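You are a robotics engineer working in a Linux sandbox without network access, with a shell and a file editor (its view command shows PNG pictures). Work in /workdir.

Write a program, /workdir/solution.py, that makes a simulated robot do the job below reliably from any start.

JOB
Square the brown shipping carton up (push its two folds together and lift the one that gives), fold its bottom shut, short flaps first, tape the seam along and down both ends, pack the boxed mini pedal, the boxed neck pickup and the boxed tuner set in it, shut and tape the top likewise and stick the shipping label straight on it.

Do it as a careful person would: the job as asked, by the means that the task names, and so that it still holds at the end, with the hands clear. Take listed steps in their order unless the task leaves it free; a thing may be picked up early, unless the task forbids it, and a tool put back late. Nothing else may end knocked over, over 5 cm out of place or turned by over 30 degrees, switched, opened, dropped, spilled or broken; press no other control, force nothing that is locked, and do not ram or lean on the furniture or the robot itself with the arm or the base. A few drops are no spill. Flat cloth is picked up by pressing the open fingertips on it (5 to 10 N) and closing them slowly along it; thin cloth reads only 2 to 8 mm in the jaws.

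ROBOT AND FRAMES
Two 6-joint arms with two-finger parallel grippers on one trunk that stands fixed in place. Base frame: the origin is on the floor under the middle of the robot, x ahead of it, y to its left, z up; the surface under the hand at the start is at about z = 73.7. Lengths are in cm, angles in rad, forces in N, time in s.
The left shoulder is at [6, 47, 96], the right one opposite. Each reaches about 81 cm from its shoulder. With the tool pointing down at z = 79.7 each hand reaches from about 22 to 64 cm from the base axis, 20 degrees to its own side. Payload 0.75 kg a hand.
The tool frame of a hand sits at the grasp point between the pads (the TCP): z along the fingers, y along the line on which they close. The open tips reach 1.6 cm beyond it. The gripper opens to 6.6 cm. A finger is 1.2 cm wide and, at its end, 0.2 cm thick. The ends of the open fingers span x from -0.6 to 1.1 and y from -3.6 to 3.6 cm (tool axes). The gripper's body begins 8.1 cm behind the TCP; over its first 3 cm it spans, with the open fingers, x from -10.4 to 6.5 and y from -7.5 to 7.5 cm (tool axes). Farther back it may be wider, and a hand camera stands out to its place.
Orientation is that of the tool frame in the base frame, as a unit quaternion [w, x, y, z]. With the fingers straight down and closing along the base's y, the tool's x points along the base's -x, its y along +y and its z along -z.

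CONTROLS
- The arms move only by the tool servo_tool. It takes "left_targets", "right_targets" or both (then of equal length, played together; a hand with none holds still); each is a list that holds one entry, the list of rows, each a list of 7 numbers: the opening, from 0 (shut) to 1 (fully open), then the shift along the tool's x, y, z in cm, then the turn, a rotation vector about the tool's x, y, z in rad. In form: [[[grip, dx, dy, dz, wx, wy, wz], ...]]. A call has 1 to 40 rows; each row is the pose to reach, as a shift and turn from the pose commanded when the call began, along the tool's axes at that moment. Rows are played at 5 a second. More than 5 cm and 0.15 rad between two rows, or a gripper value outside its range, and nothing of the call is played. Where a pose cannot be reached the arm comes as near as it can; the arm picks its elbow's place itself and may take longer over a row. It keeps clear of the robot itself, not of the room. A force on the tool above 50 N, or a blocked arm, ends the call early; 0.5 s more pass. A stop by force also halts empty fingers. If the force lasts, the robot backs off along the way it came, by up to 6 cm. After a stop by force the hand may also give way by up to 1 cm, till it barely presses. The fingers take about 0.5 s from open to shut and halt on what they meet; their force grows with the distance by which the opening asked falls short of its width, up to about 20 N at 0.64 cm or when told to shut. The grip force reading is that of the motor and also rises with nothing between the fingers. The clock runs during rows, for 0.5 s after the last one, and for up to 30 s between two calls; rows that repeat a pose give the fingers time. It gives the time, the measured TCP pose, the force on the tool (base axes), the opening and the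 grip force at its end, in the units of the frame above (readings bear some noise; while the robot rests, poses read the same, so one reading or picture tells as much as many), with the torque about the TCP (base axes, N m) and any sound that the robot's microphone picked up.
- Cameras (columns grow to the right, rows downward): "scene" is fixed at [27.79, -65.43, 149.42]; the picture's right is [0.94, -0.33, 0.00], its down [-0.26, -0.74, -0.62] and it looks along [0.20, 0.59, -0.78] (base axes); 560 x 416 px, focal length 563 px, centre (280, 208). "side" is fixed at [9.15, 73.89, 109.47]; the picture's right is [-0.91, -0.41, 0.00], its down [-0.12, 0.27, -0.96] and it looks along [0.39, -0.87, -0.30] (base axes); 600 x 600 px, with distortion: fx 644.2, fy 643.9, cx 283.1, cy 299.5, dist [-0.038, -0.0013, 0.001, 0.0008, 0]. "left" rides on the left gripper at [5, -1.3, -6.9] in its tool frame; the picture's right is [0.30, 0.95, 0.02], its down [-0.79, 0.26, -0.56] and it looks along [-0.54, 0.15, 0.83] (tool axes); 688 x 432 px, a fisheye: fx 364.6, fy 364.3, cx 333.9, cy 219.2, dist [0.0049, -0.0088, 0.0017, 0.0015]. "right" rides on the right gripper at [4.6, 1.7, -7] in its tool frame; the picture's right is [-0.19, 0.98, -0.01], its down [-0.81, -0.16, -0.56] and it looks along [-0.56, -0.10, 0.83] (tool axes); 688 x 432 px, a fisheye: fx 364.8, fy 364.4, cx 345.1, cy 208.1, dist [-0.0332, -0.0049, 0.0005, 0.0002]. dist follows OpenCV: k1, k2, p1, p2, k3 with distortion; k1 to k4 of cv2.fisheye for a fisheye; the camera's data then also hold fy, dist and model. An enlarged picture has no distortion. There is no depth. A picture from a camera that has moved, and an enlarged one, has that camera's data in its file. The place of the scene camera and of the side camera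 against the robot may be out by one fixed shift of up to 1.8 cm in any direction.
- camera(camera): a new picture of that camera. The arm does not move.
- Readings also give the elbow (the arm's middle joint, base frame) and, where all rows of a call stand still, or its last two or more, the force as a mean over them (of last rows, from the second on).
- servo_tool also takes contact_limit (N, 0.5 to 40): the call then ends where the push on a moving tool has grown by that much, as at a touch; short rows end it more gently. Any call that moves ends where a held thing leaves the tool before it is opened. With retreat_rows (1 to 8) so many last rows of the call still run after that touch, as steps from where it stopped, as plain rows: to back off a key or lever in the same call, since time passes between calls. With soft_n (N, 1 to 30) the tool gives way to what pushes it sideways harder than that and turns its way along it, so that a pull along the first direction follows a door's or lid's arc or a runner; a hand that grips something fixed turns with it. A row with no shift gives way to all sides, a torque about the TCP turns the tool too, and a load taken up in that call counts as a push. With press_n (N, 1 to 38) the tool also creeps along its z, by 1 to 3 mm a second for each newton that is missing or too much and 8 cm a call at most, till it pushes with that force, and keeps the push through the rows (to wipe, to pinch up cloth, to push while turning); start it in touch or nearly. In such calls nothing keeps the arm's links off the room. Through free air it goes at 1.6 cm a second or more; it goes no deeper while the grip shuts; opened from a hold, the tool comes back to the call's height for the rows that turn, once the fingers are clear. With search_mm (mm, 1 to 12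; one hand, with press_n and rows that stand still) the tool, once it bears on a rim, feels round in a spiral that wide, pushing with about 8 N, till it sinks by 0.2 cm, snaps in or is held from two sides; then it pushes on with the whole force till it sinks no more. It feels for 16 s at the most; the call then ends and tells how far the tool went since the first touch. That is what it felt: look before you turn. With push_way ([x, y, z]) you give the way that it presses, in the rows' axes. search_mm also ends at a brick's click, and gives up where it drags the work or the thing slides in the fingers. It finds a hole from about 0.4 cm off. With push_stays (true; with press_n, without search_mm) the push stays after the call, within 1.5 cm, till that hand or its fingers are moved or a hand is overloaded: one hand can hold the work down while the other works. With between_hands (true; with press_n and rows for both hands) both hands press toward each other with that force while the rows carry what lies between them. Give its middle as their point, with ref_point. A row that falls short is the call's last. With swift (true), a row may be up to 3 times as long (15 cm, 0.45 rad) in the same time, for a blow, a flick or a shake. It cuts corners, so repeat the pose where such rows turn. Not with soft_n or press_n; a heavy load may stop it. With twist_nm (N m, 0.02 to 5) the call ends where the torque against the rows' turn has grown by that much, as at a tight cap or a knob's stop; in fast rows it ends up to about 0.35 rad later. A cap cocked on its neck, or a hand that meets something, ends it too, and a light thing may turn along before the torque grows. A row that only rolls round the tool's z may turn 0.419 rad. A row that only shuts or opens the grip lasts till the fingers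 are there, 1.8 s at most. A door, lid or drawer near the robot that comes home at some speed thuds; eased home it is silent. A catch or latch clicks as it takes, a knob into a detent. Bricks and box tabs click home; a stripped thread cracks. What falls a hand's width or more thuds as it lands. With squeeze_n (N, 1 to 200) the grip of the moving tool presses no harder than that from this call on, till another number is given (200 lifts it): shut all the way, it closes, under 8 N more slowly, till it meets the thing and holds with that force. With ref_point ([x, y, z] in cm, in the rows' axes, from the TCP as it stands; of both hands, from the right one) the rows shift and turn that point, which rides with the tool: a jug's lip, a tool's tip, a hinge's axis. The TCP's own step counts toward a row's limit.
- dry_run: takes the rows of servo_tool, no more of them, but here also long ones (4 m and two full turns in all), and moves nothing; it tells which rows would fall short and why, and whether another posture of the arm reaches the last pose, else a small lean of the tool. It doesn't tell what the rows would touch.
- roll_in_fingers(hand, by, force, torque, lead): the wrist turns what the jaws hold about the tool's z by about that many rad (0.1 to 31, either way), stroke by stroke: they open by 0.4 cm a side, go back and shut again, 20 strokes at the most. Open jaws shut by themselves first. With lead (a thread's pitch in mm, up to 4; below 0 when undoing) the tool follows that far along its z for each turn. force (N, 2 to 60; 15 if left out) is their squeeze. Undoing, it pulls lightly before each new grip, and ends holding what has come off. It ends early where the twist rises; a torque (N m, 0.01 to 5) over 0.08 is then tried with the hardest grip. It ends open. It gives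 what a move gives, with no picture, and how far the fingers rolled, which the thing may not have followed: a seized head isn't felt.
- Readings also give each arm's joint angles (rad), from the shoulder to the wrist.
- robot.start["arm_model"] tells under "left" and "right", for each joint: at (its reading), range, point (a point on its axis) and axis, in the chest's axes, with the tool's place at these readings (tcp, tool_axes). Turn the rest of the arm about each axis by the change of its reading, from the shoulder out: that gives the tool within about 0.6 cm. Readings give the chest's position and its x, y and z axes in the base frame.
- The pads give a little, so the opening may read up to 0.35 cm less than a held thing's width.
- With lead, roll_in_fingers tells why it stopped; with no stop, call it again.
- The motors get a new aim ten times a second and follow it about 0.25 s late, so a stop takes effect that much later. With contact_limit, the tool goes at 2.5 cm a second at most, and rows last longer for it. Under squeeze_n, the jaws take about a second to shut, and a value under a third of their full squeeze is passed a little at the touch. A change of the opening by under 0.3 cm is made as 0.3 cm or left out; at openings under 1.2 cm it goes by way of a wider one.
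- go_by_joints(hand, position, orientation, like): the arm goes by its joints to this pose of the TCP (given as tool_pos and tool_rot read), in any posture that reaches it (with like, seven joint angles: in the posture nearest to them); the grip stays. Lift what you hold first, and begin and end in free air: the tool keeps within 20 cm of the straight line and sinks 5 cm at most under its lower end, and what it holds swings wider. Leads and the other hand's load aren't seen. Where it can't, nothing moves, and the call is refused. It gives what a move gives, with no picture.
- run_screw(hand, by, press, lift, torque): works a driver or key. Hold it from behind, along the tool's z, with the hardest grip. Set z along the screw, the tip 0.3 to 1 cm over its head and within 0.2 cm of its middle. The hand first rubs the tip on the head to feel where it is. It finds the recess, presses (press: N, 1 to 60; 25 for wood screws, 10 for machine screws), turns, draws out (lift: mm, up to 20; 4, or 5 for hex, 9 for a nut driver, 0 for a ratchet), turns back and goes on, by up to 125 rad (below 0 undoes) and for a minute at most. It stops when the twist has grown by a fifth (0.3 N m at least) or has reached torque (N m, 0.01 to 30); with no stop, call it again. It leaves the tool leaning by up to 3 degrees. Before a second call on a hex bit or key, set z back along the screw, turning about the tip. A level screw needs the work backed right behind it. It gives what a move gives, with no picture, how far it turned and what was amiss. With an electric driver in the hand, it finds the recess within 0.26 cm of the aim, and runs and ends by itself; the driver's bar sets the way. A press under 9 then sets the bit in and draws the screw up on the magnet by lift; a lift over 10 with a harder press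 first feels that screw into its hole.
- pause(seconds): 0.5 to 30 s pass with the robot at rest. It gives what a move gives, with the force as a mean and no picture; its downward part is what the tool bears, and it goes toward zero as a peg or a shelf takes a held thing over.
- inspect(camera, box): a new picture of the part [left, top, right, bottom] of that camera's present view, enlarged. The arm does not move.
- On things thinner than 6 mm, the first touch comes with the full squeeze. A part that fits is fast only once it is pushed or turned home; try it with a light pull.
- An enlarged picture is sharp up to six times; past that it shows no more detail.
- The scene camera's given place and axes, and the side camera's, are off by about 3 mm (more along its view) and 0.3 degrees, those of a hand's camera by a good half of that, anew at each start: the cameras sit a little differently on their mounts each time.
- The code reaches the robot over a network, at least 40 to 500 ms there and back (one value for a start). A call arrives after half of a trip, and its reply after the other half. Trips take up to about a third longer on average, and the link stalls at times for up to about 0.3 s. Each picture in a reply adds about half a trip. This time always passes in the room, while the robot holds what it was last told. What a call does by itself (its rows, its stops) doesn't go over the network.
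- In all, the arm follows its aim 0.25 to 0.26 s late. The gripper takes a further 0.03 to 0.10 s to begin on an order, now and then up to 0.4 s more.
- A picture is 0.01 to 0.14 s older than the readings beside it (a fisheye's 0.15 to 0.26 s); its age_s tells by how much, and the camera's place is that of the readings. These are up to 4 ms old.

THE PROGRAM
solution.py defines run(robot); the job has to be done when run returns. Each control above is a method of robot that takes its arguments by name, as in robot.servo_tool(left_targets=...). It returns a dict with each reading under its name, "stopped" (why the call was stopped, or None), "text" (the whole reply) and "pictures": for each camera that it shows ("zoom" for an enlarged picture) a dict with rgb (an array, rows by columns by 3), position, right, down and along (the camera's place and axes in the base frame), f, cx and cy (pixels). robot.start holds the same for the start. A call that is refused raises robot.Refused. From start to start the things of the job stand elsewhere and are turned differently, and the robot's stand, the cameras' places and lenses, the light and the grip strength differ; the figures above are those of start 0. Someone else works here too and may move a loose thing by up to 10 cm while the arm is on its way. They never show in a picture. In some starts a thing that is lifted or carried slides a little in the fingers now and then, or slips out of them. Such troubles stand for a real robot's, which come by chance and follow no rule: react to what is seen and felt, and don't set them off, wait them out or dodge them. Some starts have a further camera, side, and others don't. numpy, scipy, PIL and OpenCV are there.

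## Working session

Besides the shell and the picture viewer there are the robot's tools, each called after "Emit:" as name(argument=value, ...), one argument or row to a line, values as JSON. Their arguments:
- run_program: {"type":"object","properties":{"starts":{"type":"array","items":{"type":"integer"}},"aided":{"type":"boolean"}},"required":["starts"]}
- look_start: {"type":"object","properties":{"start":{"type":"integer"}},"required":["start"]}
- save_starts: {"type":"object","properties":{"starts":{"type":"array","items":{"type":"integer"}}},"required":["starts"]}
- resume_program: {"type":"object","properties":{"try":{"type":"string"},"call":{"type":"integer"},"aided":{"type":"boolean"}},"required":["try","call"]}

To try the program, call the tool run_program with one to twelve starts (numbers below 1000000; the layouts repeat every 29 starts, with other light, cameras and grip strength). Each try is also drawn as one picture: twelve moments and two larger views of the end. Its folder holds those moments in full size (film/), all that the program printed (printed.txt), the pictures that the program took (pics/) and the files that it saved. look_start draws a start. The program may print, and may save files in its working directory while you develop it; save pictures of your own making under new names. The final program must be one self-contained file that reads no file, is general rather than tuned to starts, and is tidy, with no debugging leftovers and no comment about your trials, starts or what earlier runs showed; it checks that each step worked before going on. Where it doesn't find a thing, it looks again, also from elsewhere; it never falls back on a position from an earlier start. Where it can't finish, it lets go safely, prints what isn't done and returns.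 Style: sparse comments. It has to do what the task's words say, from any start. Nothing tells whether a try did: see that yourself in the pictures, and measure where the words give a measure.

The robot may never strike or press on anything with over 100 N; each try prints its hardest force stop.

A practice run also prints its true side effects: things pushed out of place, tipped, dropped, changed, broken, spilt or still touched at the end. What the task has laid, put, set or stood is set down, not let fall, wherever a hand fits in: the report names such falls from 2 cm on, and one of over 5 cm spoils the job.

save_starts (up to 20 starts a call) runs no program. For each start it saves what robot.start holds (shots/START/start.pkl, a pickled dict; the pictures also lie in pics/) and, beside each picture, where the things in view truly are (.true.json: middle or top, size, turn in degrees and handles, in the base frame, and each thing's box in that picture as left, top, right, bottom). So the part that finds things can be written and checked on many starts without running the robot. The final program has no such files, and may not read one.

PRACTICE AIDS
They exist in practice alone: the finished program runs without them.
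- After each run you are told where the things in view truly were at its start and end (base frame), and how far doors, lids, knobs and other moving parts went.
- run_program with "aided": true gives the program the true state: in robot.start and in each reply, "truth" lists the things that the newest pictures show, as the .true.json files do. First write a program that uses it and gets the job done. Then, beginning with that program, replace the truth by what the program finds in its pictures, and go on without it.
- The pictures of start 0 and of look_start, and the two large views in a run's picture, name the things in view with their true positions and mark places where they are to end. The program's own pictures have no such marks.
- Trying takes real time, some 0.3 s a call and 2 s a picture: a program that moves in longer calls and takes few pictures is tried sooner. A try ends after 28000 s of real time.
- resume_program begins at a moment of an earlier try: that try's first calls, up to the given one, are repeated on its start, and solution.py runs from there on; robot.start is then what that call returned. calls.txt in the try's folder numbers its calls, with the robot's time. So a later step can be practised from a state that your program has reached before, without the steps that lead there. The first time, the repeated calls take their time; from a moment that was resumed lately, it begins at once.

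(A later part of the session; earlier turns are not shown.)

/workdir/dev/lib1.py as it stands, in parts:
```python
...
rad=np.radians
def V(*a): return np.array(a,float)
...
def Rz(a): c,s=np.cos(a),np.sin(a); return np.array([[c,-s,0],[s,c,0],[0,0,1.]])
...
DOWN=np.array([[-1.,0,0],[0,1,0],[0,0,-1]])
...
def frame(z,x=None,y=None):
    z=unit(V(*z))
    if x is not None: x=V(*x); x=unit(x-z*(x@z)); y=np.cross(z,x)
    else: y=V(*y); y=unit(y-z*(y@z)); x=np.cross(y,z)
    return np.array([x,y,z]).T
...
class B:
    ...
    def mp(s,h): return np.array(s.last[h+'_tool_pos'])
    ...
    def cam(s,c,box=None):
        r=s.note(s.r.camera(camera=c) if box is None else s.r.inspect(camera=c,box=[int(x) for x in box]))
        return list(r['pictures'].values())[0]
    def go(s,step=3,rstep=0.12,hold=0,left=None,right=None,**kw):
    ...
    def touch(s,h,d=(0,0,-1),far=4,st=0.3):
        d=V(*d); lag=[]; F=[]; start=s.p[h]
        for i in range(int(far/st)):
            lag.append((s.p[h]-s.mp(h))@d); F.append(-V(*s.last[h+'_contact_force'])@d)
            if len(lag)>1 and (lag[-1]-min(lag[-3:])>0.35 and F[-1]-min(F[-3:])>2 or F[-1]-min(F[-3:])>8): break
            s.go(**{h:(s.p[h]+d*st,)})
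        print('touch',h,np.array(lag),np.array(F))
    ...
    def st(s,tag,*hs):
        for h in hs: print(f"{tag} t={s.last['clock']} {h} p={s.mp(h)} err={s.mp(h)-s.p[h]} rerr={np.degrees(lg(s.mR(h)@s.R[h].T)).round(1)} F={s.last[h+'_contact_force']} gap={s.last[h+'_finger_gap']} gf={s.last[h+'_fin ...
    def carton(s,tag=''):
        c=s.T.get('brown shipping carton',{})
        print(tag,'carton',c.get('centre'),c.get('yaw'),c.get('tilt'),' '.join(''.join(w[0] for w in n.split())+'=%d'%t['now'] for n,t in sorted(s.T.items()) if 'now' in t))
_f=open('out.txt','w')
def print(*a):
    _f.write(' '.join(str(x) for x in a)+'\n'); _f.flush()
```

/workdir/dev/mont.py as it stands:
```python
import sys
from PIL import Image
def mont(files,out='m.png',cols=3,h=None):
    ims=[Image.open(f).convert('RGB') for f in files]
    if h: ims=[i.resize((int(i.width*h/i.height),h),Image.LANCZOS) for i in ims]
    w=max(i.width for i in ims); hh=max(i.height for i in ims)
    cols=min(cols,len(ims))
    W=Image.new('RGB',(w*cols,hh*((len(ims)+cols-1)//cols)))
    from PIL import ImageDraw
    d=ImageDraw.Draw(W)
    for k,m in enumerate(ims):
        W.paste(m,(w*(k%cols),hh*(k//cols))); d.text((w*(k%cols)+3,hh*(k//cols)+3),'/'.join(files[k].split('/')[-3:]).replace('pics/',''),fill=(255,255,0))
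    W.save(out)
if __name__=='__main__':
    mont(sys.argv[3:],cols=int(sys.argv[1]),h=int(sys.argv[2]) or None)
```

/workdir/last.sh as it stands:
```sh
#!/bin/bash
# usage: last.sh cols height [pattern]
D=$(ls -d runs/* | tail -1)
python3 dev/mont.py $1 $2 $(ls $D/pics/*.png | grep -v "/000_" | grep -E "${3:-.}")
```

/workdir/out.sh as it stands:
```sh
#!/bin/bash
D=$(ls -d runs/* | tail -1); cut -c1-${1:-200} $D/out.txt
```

View /workdir/m.png

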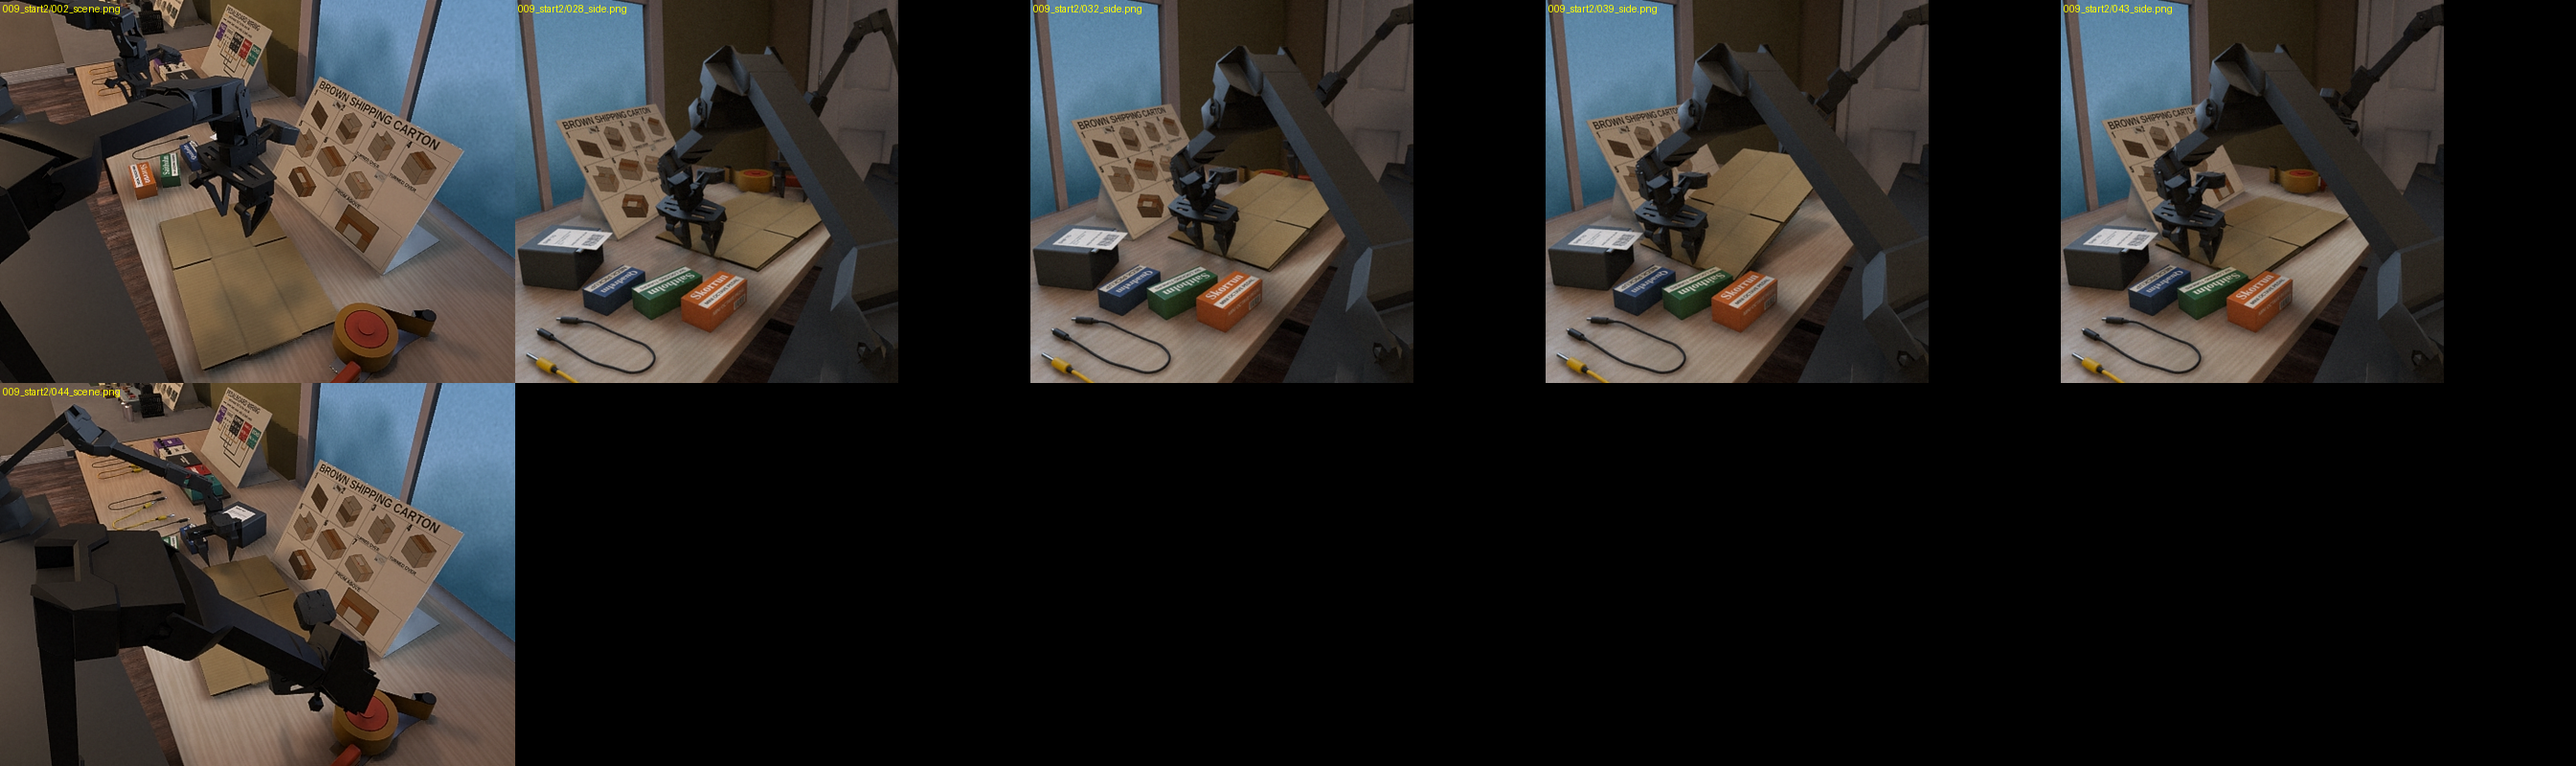

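```bash
cd /workdir; sed -i "s/'=%d'%t\['now'\]/'=%g'%t['now']/" dev/lib1.py; cat > dev/e.py <<'E'
def run(robot):
    b=B(robot)
    b.go(left=([35,15,98],DOWN),right=([35,-30,100],DOWN))
    for c in('scene','right','left'): b.cam(c)
    b.cam('scene',[270,350,350,410])
    ins=b.T['inside']; z0=ins['top'][2]-8.9
    zl=zr=None
    for tl,tr,hl,hr in [(.15,.1,0,0.2),(.15,.1,0,0.8),(.15,.3,0,0.1),(.15,.5,0,0.1)]:
        c=b.T['brown shipping carton']; a=rad(c['yaw']+90); A=Rz(a); C=V(*c['centre'][:2],z0)
        W=lambda *p: C+A@V(*p)
        RL=A@frame([0,-np.sin(tl),-np.cos(tl)],x=[0,1,0]); RR=A@frame([0,np.sin(tr),-np.cos(tr)],x=[0,-1,0])
        tip=V(-0.6,0,1.6)
        L=lambda *p:(W(*p)-RL@tip,RL,0.5); Rr=lambda *p:(W(*p)-RR@tip,RR,0.5)
        b.go(left=L(0,13,4),right=Rr(0,-30.5,4))
        b.go(left=L(0,13,1.2),right=Rr(0,-30.5,1.2),step=1.5)
        b.touch('left'); zl=(b.mp('left')+RL@tip)[2]-z0
        b.touch('right'); zr=(b.mp('right')+RR@tip)[2]-z0
        print('VARIANT',tl,tr,hl,hr,zl,zr); zl+=0.1+hl; zr+=0.4+hr
        for d in (0,1,2,3,4):
            b.go(left=L(0,12-d*.7,zl),right=Rr(0,-29+d,zr),step=.4); b.st(d,'left','right'); b.carton()
            if d==1: b.cam('right',[150,0,550,300]); b.cam('left',[150,0,550,300])
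            if b.T['left wall']['now']>4: return
        b.go(left=L(0,13,zl),right=Rr(0,-31,zr),step=.8)
        b.go(left=L(0,13,4),right=Rr(0,-31,4),step=.8)
E
cat dev/lib1.py dev/e.py > solution.py
```

```text
(no output)
```

Emit:
run_program(
  starts=[2],
  aided=true,
)

```text
start 2: the program ran to its end; ended at 83 s after 86 calls; force stops 1, the hardest at 50 N; side effects: none; picture: runs/010_start2/film.png
truly, at the start (base frame, cm): brown shipping carton middle [42.6, -10.9, 73.9], turned -100.0 degrees; boxed mini pedal middle [33.5, 19.7, 75.9], turned -99.0 degrees; brown shipping carton inside top [38.2, -10.1, 82.6], turned -100.0 degrees; boxed neck pickup middle [50.5, 23.7, 75.6], turned 85.0 degrees; boxed tuner set middle [41.8, 20.6, 75.7], turned 70.0 degrees; shipping label middle [61.8, 20.1, 81.3], turned -74.0 degrees; brown shipping carton left bottom flap middle [34.3, -5.8, 74.6], turned to 0.0 degrees (shut 90.0, open 0.0); brown shipping carton front bottom flap middle [33.3, -9.2, 73.9], turned to 0.0 degrees (shut 90.0, open 0.0); brown shipping carton left wall middle [43.2, -7.4, 74.6], turned to 2.0 degrees (shut 90.0, open 0.0); brown shipping carton back bottom flap middle [30.3, -25.9, 74.9], turned to 0.0 degrees (shut 90.0, open 0.0); brown shipping carton right bottom flap middle [30.0, -29.4, 74.2], turned to -0.0 degrees (shut 90.0, open 0.0); brown shipping carton back wall middle [39.5, -27.6, 74.9], turned to 178.0 degrees (shut 90.0, open 0.0); brown shipping carton left top flap middle [52.0, -9.1, 74.6], turned to 0.0 degrees (shut 90.0, open 0.0); brown shipping carton front top flap middle [51.8, -12.6, 73.9], turned to 0.0 degrees (shut 90.0, open 0.0); power lead middle [42.6, 35.1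, 74.0]; brown shipping carton right wall middle [38.9, -31.1, 74.2], turned to 2.0 degrees (shut 90.0, open 0.0)
truly, at the end (base frame, cm): brown shipping carton middle [46.7, -1.6, 73.9], turned -103.0 degrees; boxed mini pedal middle [33.5, 19.7, 75.9], turned -99.0 degrees; brown shipping carton inside top [42.3, -0.6, 82.6], turned -103.0 degrees; boxed neck pickup middle [50.5, 23.7, 75.6], turned 85.0 degrees; boxed tuner set middle [41.8, 20.6, 75.7], turned 70.0 degrees; shipping label middle [61.8, 20.1, 81.3], turned -74.0 degrees; brown shipping carton left wall middle [47.4, 1.9, 74.6], turned to 2.0 degrees (shut 90.0, open 0.0); brown shipping carton left top flap middle [56.2, -0.1, 74.6], turned to 0.0 degrees (shut 90.0, open 0.0); brown shipping carton left bottom flap middle [38.7, 3.9, 74.6], turned to 0.0 degrees (shut 90.0, open 0.0); brown shipping carton front top flap middle [55.8, -3.6, 73.9], turned to 0.0 degrees (shut 90.0, open 0.0); brown shipping carton front bottom flap middle [37.5, 0.5, 73.9], turned to 0.0 degrees (shut 90.0, open 0.0); red tape gun middle [47.4, -48.8, 76.7], turned 10.0 degrees; brown shipping carton right wall middle [42.1, -21.6, 74.2], turned to 2.0 degrees (shut 90.0, open 0.0); brown shipping carton right bottom flap middle [33.3, -19.5, 74.3], turned to 0.3 degrees (shut 90.0, open 0.0); brown shipping carton right top flap middle [50.8, -23.5, 74.2], turned to 0.2 degrees (shut 90.0, open 0.0); brown shipping carton back wall middle [42.9, -18.1, 74.9], turned to 178.0 degrees (shut 90.0, open 0.0)
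truly, parts that move: brown shipping carton left bottom flap turns from 90 (shut) to 0 (open) degrees: 0 at the start, 0 to 0 on the way, 0 at the end; brown shipping carton front bottom flap turns from 90 (shut) to 0 (open) degrees: 0 at the start, 0 to 0 on the way, 0 at the end; brown shipping carton left wall turns from 90 (shut) to 0 (open) degrees: 2 at the start, 2 to 2.1 on the way, 2 at the end; brown shipping carton back bottom flap turns from 90 (shut) to 0 (open) degrees: 0 at the start, 0 to 0 on the way, 0 at the end; brown shipping carton right bottom flap turns from 90 (shut) to 0 (open) degrees: -0 at the start, -0 to 0.3 on the way, 0.3 at the end; brown shipping carton back wall turns from 90 (shut) to 0 (open) degrees: 178 at the start, 177.9 to 178 on the way, 178 at the end; brown shipping carton left top flap turns from 90 (shut) to 0 (open) degrees: 0 at the start, 0 to 0 on the way, 0 at the end; brown shipping carton front top flap turns from 90 (shut) to 0 (open) degrees: 0 at the start, 0 to 0 on the way, 0 at the end
```

```bash
cd /workdir; ./out.sh 150 | sed 's/rerr=[^F]*//; s/bbf.*lw=/lw=/'; D=$(ls -d runs/* | tail -1); python3 dev/mont.py 3 400 $(ls $D/pics/*zoom.png | head -3)
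```

```text
touch left [0.56 0.36 0.35 0.33 0.47 0.76] [3.8 2.7 3.3 3.3 7.3 9.4]
touch right [0.33 0.42 0.39 0.34 0.35 0.62] [ 4.3  4.1  4.5  4.4  4.8 18.2]
VARIANT 0.15 0.1 0 0.2 0.45762915478650257 0.3178933855432575
0 t=16.7 left p=[44.66  1.8  75.74] err=[-0.17  0.06 -0.01] F=[-14.6, 14.5, 2.8] gap=3.3 gf=0.0
0 t=16.7 right p=[ 36.92 -40.05  75.65] err=[-0.51  0.15 -0.5 ] F=[-4.3, -1.4, -3.7] gap=3.3 gf=0.0
 carton [42.7, -10.5, 73.9] -101.0 0 lw=2 rbf=-0 rtf=-0 rw=2
1 t=17.9 left p=[45.17  1.7  75.66] err=[ 0.46  0.65 -0.09] F=[-14.1, 18.4, 4.1] gap=3.3 gf=0.1
1 t=17.9 right p=[ 37.07 -39.44  75.81] err=[-0.54 -0.22 -0.34] F=[-5.6, -4.5, -2.9] gap=3.3 gf=0.1
 carton [42.7, -10.0, 74.0] -101.0 0 lw=2 rbf=-0 rtf=-0 rw=2
2 t=19.3 left p=[46.05  1.93 75.66] err=[ 1.46  1.57 -0.09] F=[-14.7, 21.5, 4.2] gap=3.3 gf=0.1
2 t=19.3 right p=[ 37.55 -39.04  76.06] err=[-0.23 -0.8  -0.09] F=[-9.0, -9.5, 2.0] gap=3.3 gf=0.0
 carton [42.9, -9.6, 74.0] -100.0 0 lw=2 rbf=-0 rtf=-0 rw=2
3 t=20.4 left p=[46.56  1.97 75.66] err=[ 2.1   2.3  -0.09] F=[-15.3, 26.1, 5.8] gap=3.32 gf=1.1
3 t=20.4 right p=[ 37.77 -38.83  76.1 ] err=[-0.18 -1.58 -0.05] F=[-10.1, -12.7, 4.2] gap=3.3 gf=0.1
 carton [43.3, -9.5, 74.0] -100.0 0 lw=2 rbf=-0 rtf=-0 rw=2
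4 t=21.6 left p=[47.34  2.06 75.66] err=[ 3.    3.08 -0.09] F=[-16.1, 28.4, 7.4] gap=3.34 gf=1.4
4 t=21.6 right p=[ 38.1  -38.55  76.01] err=[-0.03 -2.28 -0.14] F=[-10.7, -17.5, 3.9] gap=3.3 gf=0.1
 carton [43.9, -9.4, 74.0] -101.0 0 lw=2 rbf=-0 rtf=-0 rw=2
touch left [0.48 0.37 0.14 0.19 0.47 0.76] [ 4.4  4.2  3.8  5.  11.1 12.6]
touch right [0.09 0.12 0.14 0.16 0.36] [ 4.6  4.1  5.   4.2 13.3]
VARIANT 0.15 0.1 0 0.8 0.45762915478650257 0.3578933855432638
0 t=36.0 left p=[46.64  3.21 75.86] err=[ 0.07 -0.04  0.11] F=[-15.8, 15.6, 3.1] gap=3.3 gf=0.1
0 t=36.0 right p=[ 37.11 -38.26  76.18] err=[-0.6   0.15 -0.61] F=[-0.9, -1.0, -8.3] gap=3.3 gf=0.1
 carton [43.9, -9.2, 73.9] -102.0 0 lw=2 rbf=-0 rtf=-0 rw=2
1 t=37.2 left p=[46.83  2.92 75.89] err=[0.41 0.35 0.14] F=[-15.3, 18.0, 3.9] gap=3.3 gf=0.0
1 t=37.2 right p=[ 37.4  -37.66  76.38] err=[-0.52 -0.23 -0.41] F=[-6.8, -4.5, -1.7] gap=3.3 gf=0.0
 carton [44.1, -8.7, 73.9] -102.0 0 lw=2 rbf=-0 rtf=-0 rw=2
2 t=38.6 left p=[47.44  3.09 75.89] err=[1.16 1.21 0.14] F=[-16.6, 21.2, 4.5] gap=3.28 gf=0.0
2 t=38.6 right p=[ 38.05 -37.39  76.71] err=[-0.08 -0.94 -0.08] F=[-8.8, -9.3, 3.2] gap=3.3 gf=0.1
 carton [44.7, -8.5, 74.0] -102.0 0 lw=2 rbf=-0 rtf=-0 rw=2
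3 t=39.8 left p=[47.93  3.27 75.89] err=[1.8  2.07 0.14] F=[-15.8, 23.5, 6.3] gap=3.28 gf=0.1
3 t=39.8 right p=[ 38.18 -37.03  76.59] err=[-0.16 -1.56 -0.2 ] F=[-10.4, -13.1, 3.2] gap=3.3 gf=0.1
 carton [45.1, -8.3, 74.0] -102.0 0 lw=2.1 rbf=-0 rtf=-0 rw=2.1
4 t=41.2 left p=[48.68  3.32 75.88] err=[2.69 2.81 0.13] F=[-6.3, 16.3, 7.4] gap=3.3 gf=0.0
4 t=41.2 right p=[ 38.54 -36.79  76.59] err=[-0.  -2.3 -0.2] F=[-11.7, -16.4, 2.4] gap=3.3 gf=0.0
 carton [45.7, -8.1, 74.0] -103.0 0 lw=2.1 rbf=-0 rtf=-0 rw=2.1
touch left [0.52 0.21 0.32 0.25 0.46 0.75] [3.9 3.4 3.7 3.9 7.8 9.9]
touch right [0.42 0.47 0.37 0.45 0.72] [ 4.7  4.7  4.4  9.  21.9]
VARIANT 0.15 0.3 0 0.1 0.44762915478649745 0.7187737413958359
0 t=55.5 left p=[48.61  4.27 75.7 ] err=[ 0.01 -0.08 -0.04] F=[-17.0, 15.1, 2.8] gap=3.3 gf=0.0
0 t=55.5 right p=[ 37.74 -36.95  75.89] err=[-0.49  0.3  -0.38] F=[-4.9, -1.3, -3.1] gap=3.3 gf=0.1
 carton [45.7, -7.6, 73.9] -105.0 0 lw=2 rbf=-0 rtf=-0 rw=2
1 t=56.7 left p=[49.14  4.34 75.67] err=[ 0.7   0.67 -0.07] F=[-17.6, 17.4, 3.7] gap=3.3 gf=0.2
1 t=56.7 right p=[ 38.15 -36.5   76.08] err=[-0.32 -0.22 -0.19] F=[-6.9, -4.6, 0.3] gap=3.3 gf=0.0
 carton [45.9, -7.2, 74.0] -104.0 0 lw=2 rbf=-0 rtf=-0 rw=2
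2 t=58.2 left p=[49.75  4.68 75.7 ] err=[ 1.48  1.69 -0.04] F=[-17.4, 21.6, 3.7] gap=3.3 gf=0.1
2 t=58.2 right p=[ 38.59 -36.02  76.24] err=[-0.13 -0.71 -0.03] F=[-10.0, -8.1, 3.1] gap=3.3 gf=0.0
 carton [46.0, -6.7, 74.0] -103.0 0 lw=2 rbf=-0 rtf=-0 rw=2
3 t=59.4 left p=[50.81  4.83 77.1 ] err=[2.71 2.52 1.36] F=[-31.0, 35.7, 9.1] gap=3.3 gf=0.1
3 t=59.4 right p=[ 38.72 -35.57  76.12] err=[-0.24 -1.23 -0.15] F=[-10.1, -11.4, 4.6] gap=3.3 gf=0.1
 carton [46.7, -6.4, 74.9] -105.0 2 lw=2 rbf=-0 rtf=-0 rw=2
  STOP stopped in row 1 (left hand): the force on the tool passed its limit at 50 N (the readings are from 
4 t=60.0 left p=[50.89  4.83 77.31] err=[0. 0. 0.] F=[-12.8, 11.4, 0.1] gap=3.3 gf=0.0
4 t=60.0 right p=[ 38.73 -35.61  76.1 ] err=[0. 0. 0.] F=[-2.9, -0.4, 0.0] gap=3.3 gf=0.1
 carton [46.8, -6.4, 74.8] -105.0 3 lw=2 rbf=0.3 rtf=0.2 rw=2
touch left [1.08 0.85 0.55 0.66 0.56 0.76 1.04] [ 3.7  3.4  3.3  3.8  4.1  8.1 11.6]
touch right [0.17 0.26 0.41 0.69] [ 5.2  5.3 12.  22.5]
VARIANT 0.15 0.5 0 0.1 0.43762915478649234 0.9935232241379452
0 t=74.1 left p=[49.36  6.34 76.15] err=[0.07 0.04 0.42] F=[-15.9, 13.0, 2.7] gap=3.3 gf=0.0
0 t=74.1 right p=[ 39.15 -35.8   75.98] err=[-0.44 -0.08 -0.33] F=[-3.4, -0.4, -4.8] gap=3.3 gf=0.0
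 carton [46.5, -5.7, 73.9] -103.0 0 lw=2 rbf=0.3 rtf=0.2 rw=2
1 t=75.3 left p=[49.68  6.22 76.25] err=[0.55 0.6  0.52] F=[-15.9, 16.3, 4.0] gap=3.3 gf=0.0
1 t=75.3 right p=[ 39.43 -35.33  76.07] err=[-0.38 -0.59 -0.24] F=[-4.3, -4.1, -1.2] gap=3.3 gf=0.1
 carton [46.6, -5.3, 73.9] -104.0 0 lw=2 rbf=0.3 rtf=0.2 rw=2
2 t=76.7 left p=[49.93  5.85 76.37] err=[0.96 0.91 0.64] F=[-16.4, 17.0, 4.7] gap=3.3 gf=0.0
2 t=76.7 right p=[ 39.88 -34.52  76.3 ] err=[-0.16 -0.75 -0.01] F=[-7.2, -5.8, 2.7] gap=3.3 gf=0.0
 carton [46.9, -4.4, 73.9] -104.0 0 lw=2 rbf=0.3 rtf=0.2 rw=2
3 t=77.9 left p=[50.31  5.59 76.39] err=[1.5  1.33 0.66] F=[-15.6, 17.2, 4.9] gap=3.3 gf=0.1
3 t=77.9 right p=[ 40.18 -33.88  76.33] err=[-0.08 -1.09  0.02] F=[-9.2, -7.7, 4.0] gap=3.3 gf=0.1
 carton [47.3, -3.8, 73.9] -104.0 0 lw=2 rbf=0.3 rtf=0.2 rw=2
4 t=79.1 left p=[50.51  5.21 76.44] err=[1.85 1.63 0.71] F=[-15.9, 18.1, 6.7] gap=3.3 gf=0.0
4 t=79.1 right p=[ 40.41 -32.98  76.36] err=[-0.08 -1.16  0.05] F=[-10.1, -8.3, 4.3] gap=3.3 gf=0.0
 carton [47.7, -3.0, 73.9] -105.0 0 lw=2 rbf=0.3 rtf=0.2 rw=2
```

View /workdir/m.png

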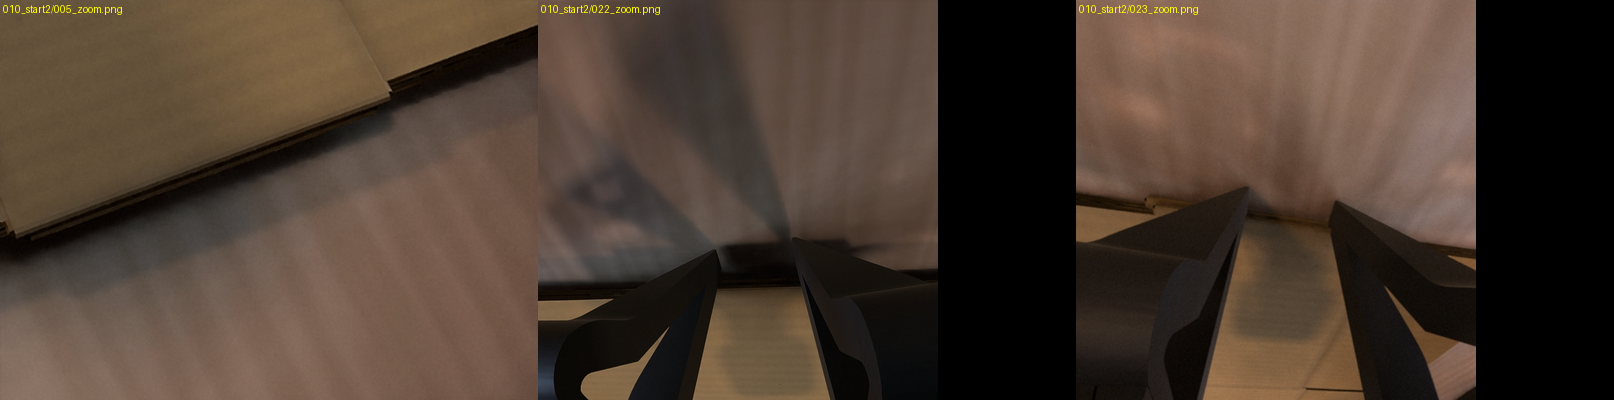

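```bash
cd /workdir; cat > dev/e.py <<'E'
def run(robot):
    b=B(robot)
    b.go(left=([35,15,98],DOWN),right=([35,-30,100],DOWN))
    for c in('scene','right','left'): b.cam(c)
    ins=b.T['inside']; z0=ins['top'][2]-8.9
    def rep(tag): print(tag,b.T['left wall']['now'],b.T['brown shipping carton']['centre'],b.last['left_contact_force'],b.last['right_contact_force'],b.mp('right')-b.p['right'])
    for tl,tr,hl,hr in [(.35,.35,0,0.5),(.3,.2,0,0.1),(.45,.45,0,0.3)]:
        c=b.T['brown shipping carton']; a=rad(c['yaw']+90); A=Rz(a); C=V(*c['centre'][:2],z0)
        W=lambda *p: C+A@V(*p)
        RL=lambda t:A@frame([0,-np.sin(t),-np.cos(t)],x=[0,1,0]); RR=lambda t:A@frame([0,np.sin(t),-np.cos(t)],x=[0,-1,0])
        tip=V(-0.6,0,1.6)
        L=lambda *p,t=tl:(W(*p)-RL(t)@tip,RL(t),0.5); Rr=lambda *p,t=tr:(W(*p)-RR(t)@tip,RR(t),0.5)
        b.go(left=L(0,13,7),right=Rr(0,-30.5,7))
        b.go(left=L(0,13,1.5),right=Rr(0,-30.5,1.5),step=1.5)
        b.touch('left'); zl=(b.mp('left')+RL(tl)@tip)[2]-z0
        b.touch('right'); zr=(b.mp('right')+RR(tr)@tip)[2]-z0
        print('VARIANT',tl,tr,hl,hr,zl,zr); zl+=-0.1+hl; zr+=0.3+hr
        b.go(left=L(0,11.3,zl),right=Rr(0,-28,zr),step=.4); rep('sq')
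        b.go(right=Rr(0,-28,zr+2.5),step=.4); rep('lift')
        for d in (2,3,4,5):
            b.go(left=L(-d*.5,12-d*.6,zl),right=Rr(0,-29+d,zr+2.5),step=.4,hold=3); rep(d)
            if b.T['left wall']['now']>4: return
        for dl,dr in [(0,-.15),(0,-.3),(.2,-.3),(.2,0),(0,0)]:
            b.go(left=L(-d*.5,12-d*.6,zl+dl*1.5,t=tl+dl),right=Rr(0,-29+d,zr+2.5,t=tr+dr),rstep=.03); rep((dl,dr))
            if b.T['left wall']['now']>4: return
        b.go(left=L(0,11.3,zl),right=Rr(0,-28,zr),step=.8)
        b.go(left=L(0,13,zl),right=Rr(0,-31,zr),step=.8)
        b.go(left=L(0,13,4),right=Rr(0,-31,4),step=.8)
E
cat dev/lib1.py dev/e.py > solution.py
```

```text
(no output)
```

Emit:
run_program(
  starts=[3],
  aided=true,
)

```text
start 3: the program ran to its end; ended at 28 s after 21 calls; force stops 0; side effects: ship box right is still touched; ship box back is still touched; ship box left is still touched; picture: runs/011_start3/film.png
truly, at the start (base frame, cm): brown shipping carton middle [32.7, -7.9, 74.5], turned -90.0 degrees; boxed mini pedal middle [46.7, 23.7, 76.4], turned 76.0 degrees; brown shipping carton inside top [28.2, -7.9, 83.2], turned -90.0 degrees; boxed neck pickup middle [30.2, 18.5, 76.1], turned -103.0 degrees; boxed tuner set middle [38.3, 25.1, 76.2], turned -98.0 degrees; shipping label middle [59.7, 22.0, 81.8], turned -62.0 degrees; power plug middle [46.8, 33.1, 74.9], turned -111.0 degrees; power lead middle [36.9, 36.9, 74.6]; label feeder middle [62.0, 23.2, 78.1], turned -62.0 degrees; power plug middle [47.1, 40.7, 74.9], turned -71.0 degrees; brown shipping carton left bottom flap middle [23.7, -4.4, 75.2], turned to 0.0 degrees (shut 90.0, open 0.0); brown shipping carton left wall middle [32.7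, -4.4, 75.2], turned to 2.0 degrees (shut 90.0, open 0.0); patch plug middle [43.7, 48.7, 75.0], turned -68.0 degrees; brown shipping carton front bottom flap middle [23.3, -7.9, 74.5], turned to 0.0 degrees (shut 90.0, open 0.0); patch lead middle [33.4, 46.7, 74.7]; brown shipping carton left top flap middle [41.7, -4.4, 75.2], turned to 0.0 degrees (shut 90.0, open 0.0)
truly, at the end (base frame, cm): brown shipping carton middle [32.9, -7.1, 74.8], turned -89.0 degrees; boxed mini pedal middle [46.7, 23.7, 76.4], turned 76.0 degrees; brown shipping carton inside top [28.5, -7.0, 83.5], turned -89.0 degrees; boxed neck pickup middle [30.2, 18.5, 76.1], turned -103.0 degrees; boxed tuner set middle [38.3, 25.1, 76.2], turned -98.0 degrees; shipping label middle [59.7, 22.0, 81.8], turned -62.0 degrees; brown shipping carton left wall middle [32.9, -3.5, 76.0], turned to 6.0 degrees (shut 90.0, open 0.0); brown shipping carton right wall middle [33.3, -27.6, 76.2], turned to 6.0 degrees (shut 90.0, open 0.0); brown shipping carton right bottom flap middle [24.3, -27.7, 76.2], turned to -0.0 degrees (shut 90.0, open 0.0); brown shipping carton left top flap middle [41.9, -3.3, 76.0], turned to 0.0 degrees (shut 90.0, open 0.0); brown shipping carton back wall middle [33.2, -23.9, 77.4], turned to 174.0 degrees (shut 90.0, open 0.0); brown shipping carton left bottom flap middle [23.9, -3.7, 76.0], turned to 0.0 degrees (shut 90.0, open 0.0); red tape gun middle [42.4, -47.0, 77.2], turned 64.0 degrees; brown shipping carton right top flap middle [42.3, -27.4, 76.2], turned to -0.0 degrees (shut 90.0, open 0.0); brown shipping carton back bottom flap middle [23.8, -24.1, 77.4], turned to 0.0 degrees (shut 90.0, open 0.0); brown shipping carton front top flap middle [42.3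, -6.9, 74.8], turned to 0.0 degrees (shut 90.0, open 0.0)
truly, parts that move: brown shipping carton left bottom flap turns from 90 (shut) to 0 (open) degrees: 0 at the start, 0 to 0 on the way, 0 at the end; brown shipping carton left wall turns from 90 (shut) to 0 (open) degrees: 2 at the start, 2 to 6 on the way, 6 at the end; brown shipping carton front bottom flap turns from 90 (shut) to 0 (open) degrees: 0 at the start, 0 to 0 on the way, 0 at the end; brown shipping carton left top flap turns from 90 (shut) to 0 (open) degrees: 0 at the start, 0 to 0 on the way, 0 at the end; brown shipping carton back wall turns from 90 (shut) to 0 (open) degrees: 178 at the start, 174 to 178 on the way, 174 at the end; brown shipping carton right wall turns from 90 (shut) to 0 (open) degrees: 2 at the start, 2 to 6 on the way, 6 at the end; brown shipping carton back top flap turns from 90 (shut) to 0 (open) degrees: 0 at the start, 0 to 0 on the way, 0 at the end; brown shipping carton back bottom flap turns from 90 (shut) to 0 (open) degrees: 0 at the start, 0 to 0 on the way, 0 at the end
```

```bash
cd /workdir; ./out.sh 150
```

```text
touch left [0.48 0.53 0.51 0.56 0.5  0.56 0.85 1.14] [ 3.6  4.2  4.2  4.5  4.8  5.1 11.2 17.7]
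touch right [0.1  0.17 0.15 0.12 0.25 0.52] [ 4.5  4.4  3.8  4.9  6.3 19.3]
VARIANT 0.35 0.35 0 0.5 0.5427423439174675 0.5227423439174714
sq 2.0 [32.6, -7.1, 74.5] [-15.4, 27.9, 18.4] [1.6, -4.1, -7.0] [-0.23 -0.22 -0.36]
lift 2.0 [33.0, -7.1, 75.1] [-15.8, 26.8, 17.8] [-0.6, -3.6, -7.4] [-0.39  0.04 -0.47]
2 5.4 [32.9, -7.1, 74.8] [-4.9, 19.7, 19.7] [-2.7, -10.2, -5.5] [-0.26 -0.91 -0.48]
```

```bash
cd /workdir; cat > dev/e.py <<'E'
def run(robot):
    b=B(robot); print(list(robot.start))
    for c in('scene','right','left'): b.cam(c)
    z0=74.3
    c=b.T['brown shipping carton']; a=rad(c['yaw']+90); A=Rz(a); C=V(*c['centre'][:2],z0)
    W=lambda *p: C+A@V(*p)
    RR=lambda t:A@frame([0,np.sin(t),-np.cos(t)],x=[0,-1,0]); tip=V(-0.6,0,1.6)
    def arc(ph,r=16.6,lift=0):
        t=rad(ph); Rn=RR(.35+rad(ph)*0.5)
        return (W(0,-12-r*np.cos(t),0.8+lift+r*np.sin(t))-Rn@tip,Rn)
    for ph in (15,25,35,45,60):
        b.go(right=arc(ph,lift=.5),step=1.); b.st(ph,'right'); b.carton()
    b.cam('scene')
    Rn=A@frame([0,-np.sin(.9),-np.cos(.9)],x=[0,1,0])
    b.go(left=(b.p['left']+b.R['left']@tip-Rn@tip+V(0,0,1.5),Rn)); b.carton()
    for ph in (75,90,80,70,60,50):
        b.go(right=arc(ph),step=1.); b.st(ph,'right'); b.carton()
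        if ph==90: b.cam('scene')
    b.go(right=(None,),hold=25); b.carton()
    b.cam('scene')
E
cat dev/lib1.py dev/e.py > solution.py
```

```text
(no output)
```

Emit:
resume_program(
  try="011_start3",
  call=21,
  aided=true,
)

```text
start 3: the program ran to its end; ended at 55 s after 19 calls; force stops 0; side effects: ship box right is still touched; ship box left is still touched; ship pickup is still touched; picture: runs/012_start3/film.png
truly, at the start (base frame, cm): brown shipping carton middle [32.7, -7.9, 74.5], turned -90.0 degrees; boxed mini pedal middle [46.7, 23.7, 76.4], turned 76.0 degrees; brown shipping carton inside top [28.2, -7.9, 83.2], turned -90.0 degrees; boxed neck pickup middle [30.2, 18.5, 76.1], turned -103.0 degrees; boxed tuner set middle [38.3, 25.1, 76.2], turned -98.0 degrees; shipping label middle [59.7, 22.0, 81.8], turned -62.0 degrees; power plug middle [46.8, 33.1, 74.9], turned -111.0 degrees; power lead middle [36.9, 36.9, 74.6]; label feeder middle [62.0, 23.2, 78.1], turned -62.0 degrees; power plug middle [47.1, 40.7, 74.9], turned -71.0 degrees; brown shipping carton left bottom flap middle [23.7, -4.4, 75.2], turned to 0.0 degrees (shut 90.0, open 0.0); brown shipping carton left wall middle [32.7, -4.4, 75.2], turned to 2.0 degrees (shut 90.0, open 0.0); patch plug middle [43.7, 48.7, 75.0], turned -68.0 degrees; brown shipping carton front bottom flap middle [23.3, -7.9, 74.5], turned to 0.0 degrees (shut 90.0, open 0.0); patch lead middle [33.4, 46.7, 74.7]; brown shipping carton left top flap middle [41.7, -4.4, 75.2], turned to 0.0 degrees (shut 90.0, open 0.0)
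truly, at the end (base frame, cm): brown shipping carton middle [33.3, -8.3, 75.8], turned -88.0 degrees; boxed mini pedal middle [46.7, 23.7, 76.4], turned 76.0 degrees; brown shipping carton inside top [28.9, -9.3, 84.4], turned -88.0 degrees; boxed neck pickup middle [30.2, 17.7, 76.1], turned -102.0 degrees; boxed tuner set middle [38.3, 25.1, 76.2], turned -98.0 degrees; shipping label middle [59.7, 22.0, 81.8], turned -62.0 degrees; brown shipping carton right wall middle [33.8, -24.6, 82.0], turned to 66.1 degrees (shut 90.0, open 0.0); brown shipping carton left wall middle [33.1, -0.5, 84.7], turned to 66.1 degrees (shut 90.0, open 0.0); brown shipping carton right bottom flap middle [24.8, -24.9, 82.0], turned to -0.0 degrees (shut 90.0, open 0.0); brown shipping carton left top flap middle [42.1, -0.2, 84.7], turned to 0.0 degrees (shut 90.0, open 0.0); brown shipping carton left bottom flap middle [24.1, -0.7, 84.8], turned to 0.0 degrees (shut 90.0, open 0.0); brown shipping carton right top flap middle [42.8, -24.4, 81.9], turned to -0.0 degrees (shut 90.0, open 0.0); brown shipping carton back wall middle [33.6, -16.8, 90.9], turned to 113.9 degrees (shut 90.0, open 0.0); brown shipping carton back bottom flap middle [24.2, -17.1, 90.9], turned to 0.0 degrees (shut 90.0, open 0.0); brown shipping carton front top flap middle [42.7, -8.0, 75.8], turned to 0.0 degrees (shut 90.0, open 0.0); brown shipping carton front bottom flap middle [23.9, -8.5, 75.9], turned to 0.4 degrees (shut 90.0, open 0.0)
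truly, parts that move: brown shipping carton left bottom flap turns from 90 (shut) to 0 (open) degrees: 0 at the start, 0 to 0 on the way, 0 at the end; brown shipping carton left wall turns from 90 (shut) to 0 (open) degrees: 2 at the start, 2 to 104.8 on the way, 66.1 at the end; brown shipping carton front bottom flap turns from 90 (shut) to 0 (open) degrees: 0 at the start, 0 to 0.4 on the way, 0.4 at the end; brown shipping carton left top flap turns from 90 (shut) to 0 (open) degrees: 0 at the start, 0 to 0 on the way, 0 at the end; brown shipping carton back wall turns from 90 (shut) to 0 (open) degrees: 178 at the start, 75.2 to 178 on the way, 113.9 at the end; brown shipping carton right wall turns from 90 (shut) to 0 (open) degrees: 2 at the start, 2 to 104.8 on the way, 66.1 at the end; brown shipping carton back top flap turns from 90 (shut) to 0 (open) degrees: 0 at the start, 0 to 0 on the way, 0 at the end; brown shipping carton back bottom flap turns from 90 (shut) to 0 (open) degrees: 0 at the start, 0 to 0 on the way, 0 at the end
```

```bash
cd /workdir; ./out.sh 500 | sed 's/rerr=[^F]*//'; ./last.sh 3 400 scene
```

```text
['stopped', 'text', 'clock', 'left_tool_pos', 'left_tool_rot', 'left_contact_force', 'left_mean force', 'left_moment', 'left_finger_gap', 'left_finger_force', 'left_joint angles', 'left_elbow', 'right_tool_pos', 'right_tool_rot', 'right_contact_force', 'right_mean force', 'right_moment', 'right_finger_gap', 'right_finger_force', 'right_joint angles', 'right_elbow', "left joints allow a turn about the tool's z of", "right joints allow a turn about the tool's z of", 'chest position', 'chest axes',
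15 t=30.2 right p=[ 33.59 -36.46  81.06] err=[ 0.18 -0.06  0.02] F=[0.6, -10.6, -3.9] gap=3.28 gf=0.0
 carton [33.2, -7.1, 74.5] -88.0 0 bbf=0 btf=0 bw=162.9 fbf=0 ftf=0 lbf=0 ltf=0 lw=17.1 rbf=-0 rtf=-0 rw=17.1
25 t=31.6 right p=[ 33.65 -35.53  83.61] err=[ 0.25 -0.02 -0.03] F=[-0.5, -10.4, -2.1] gap=3.28 gf=0.0
 carton [33.2, -7.1, 74.5] -87.0 0 bbf=0 btf=0 bw=153.4 fbf=0 ftf=0 lbf=0 ltf=0 lw=26.6 rbf=-0 rtf=-0 rw=26.6
35 t=33.0 right p=[ 33.65 -34.09  86.15] err=[0.28 0.05 0.13] F=[-0.9, -9.0, -1.6] gap=3.28 gf=0.0
 carton [33.2, -7.2, 74.5] -87.0 0 bbf=0 btf=0 bw=143.1 fbf=0 ftf=0 lbf=0 ltf=0 lw=36.9 rbf=-0 rtf=-0 rw=36.9
45 t=34.4 right p=[ 33.68 -32.25  88.31] err=[0.34 0.11 0.2 ] F=[0.5, -8.0, 0.4] gap=3.28 gf=0.6
 carton [33.3, -7.2, 74.5] -87.0 0 bbf=0 btf=0 bw=133 fbf=0 ftf=0 lbf=0 ltf=0 lw=47 rbf=-0 rtf=-0 rw=47
60 t=36.2 right p=[ 33.59 -28.72  90.98] err=[0.31 0.29 0.44] F=[-1.3, -6.9, 3.3] gap=3.28 gf=0.0
 carton [33.3, -7.2, 74.5] -87.0 0 bbf=0 btf=0 bw=117 fbf=0 ftf=0 lbf=0 ltf=0 lw=63.1 rbf=-0 rtf=-0 rw=63
 carton [33.7, -7.8, 75.8] -88.0 6 bbf=0 btf=0 bw=107.9 fbf=0 ftf=0 lbf=0 ltf=0 lw=72.1 rbf=-0 rtf=-0 rw=72.1
75 t=40.8 right p=[ 33.56 -24.36  92.56] err=[0.35 0.71 1.07] F=[-3.7, -3.5, 8.1] gap=3.32 gf=1.1
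 carton [33.7, -7.9, 75.8] -88.0 6 bbf=0 btf=0 bw=92.1 fbf=0 ftf=0 lbf=0 ltf=0 lw=87.9 rbf=-0 rtf=-0 rw=87.9
90 t=42.6 right p=[ 32.8  -20.03  92.4 ] err=[-0.34  0.77  0.57] F=[-4.4, -3.8, 2.5] gap=3.28 gf=0.1
 carton [33.3, -8.3, 75.9] -88.0 7 bbf=0 btf=0 bw=75.2 fbf=0.4 ftf=0 lbf=0 ltf=0 lw=104.8 rbf=-0 rtf=-0 rw=104.8
80 t=44.4 right p=[ 33.02 -22.59  91.88] err=[-0.17  1.08  0.15] F=[5.1, 1.3, -7.2] gap=3.28 gf=0.0
 carton [33.3, -8.3, 75.9] -88.0 7 bbf=0 btf=0 bw=83.9 fbf=0.4 ftf=0 lbf=0 ltf=0 lw=96.1 rbf=-0 rtf=-0 rw=96.1
70 t=45.8 right p=[ 33.08 -25.21  91.5 ] err=[-0.16  1.22  0.38] F=[8.9, 0.7, -4.6] gap=3.28 gf=0.1
 carton [33.3, -8.3, 75.9] -88.0 6 bbf=0 btf=0 bw=93.6 fbf=0.4 ftf=0 lbf=0 ltf=0 lw=86.4 rbf=-0 rtf=-0 rw=86.4
60 t=47.2 right p=[ 33.25 -27.77  90.4 ] err=[-0.03  1.24  0.36] F=[8.5, 0.9, -4.8] gap=3.28 gf=0.0
 carton [33.3, -8.3, 75.8] -88.0 6 bbf=0 btf=0 bw=104.1 fbf=0.4 ftf=0 lbf=0 ltf=0 lw=75.9 rbf=-0 rtf=-0 rw=75.9
50 t=48.5 right p=[ 33.43 -29.99  89.05] err=[0.11 1.33 0.53] F=[8.0, 0.1, -1.6] gap=3.28 gf=0.1
 carton [33.3, -8.3, 75.8] -88.0 6 bbf=0 btf=0 bw=113.8 fbf=0.4 ftf=0 lbf=0 ltf=0 lw=66.2 rbf=-0 rtf=-0 rw=66.2
 carton [33.3, -8.3, 75.8] -88.0 6 bbf=0 btf=0 bw=113.9 fbf=0.4 ftf=0 lbf=0 ltf=0 lw=66.1 rbf=-0 rtf=-0 rw=66.1
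```

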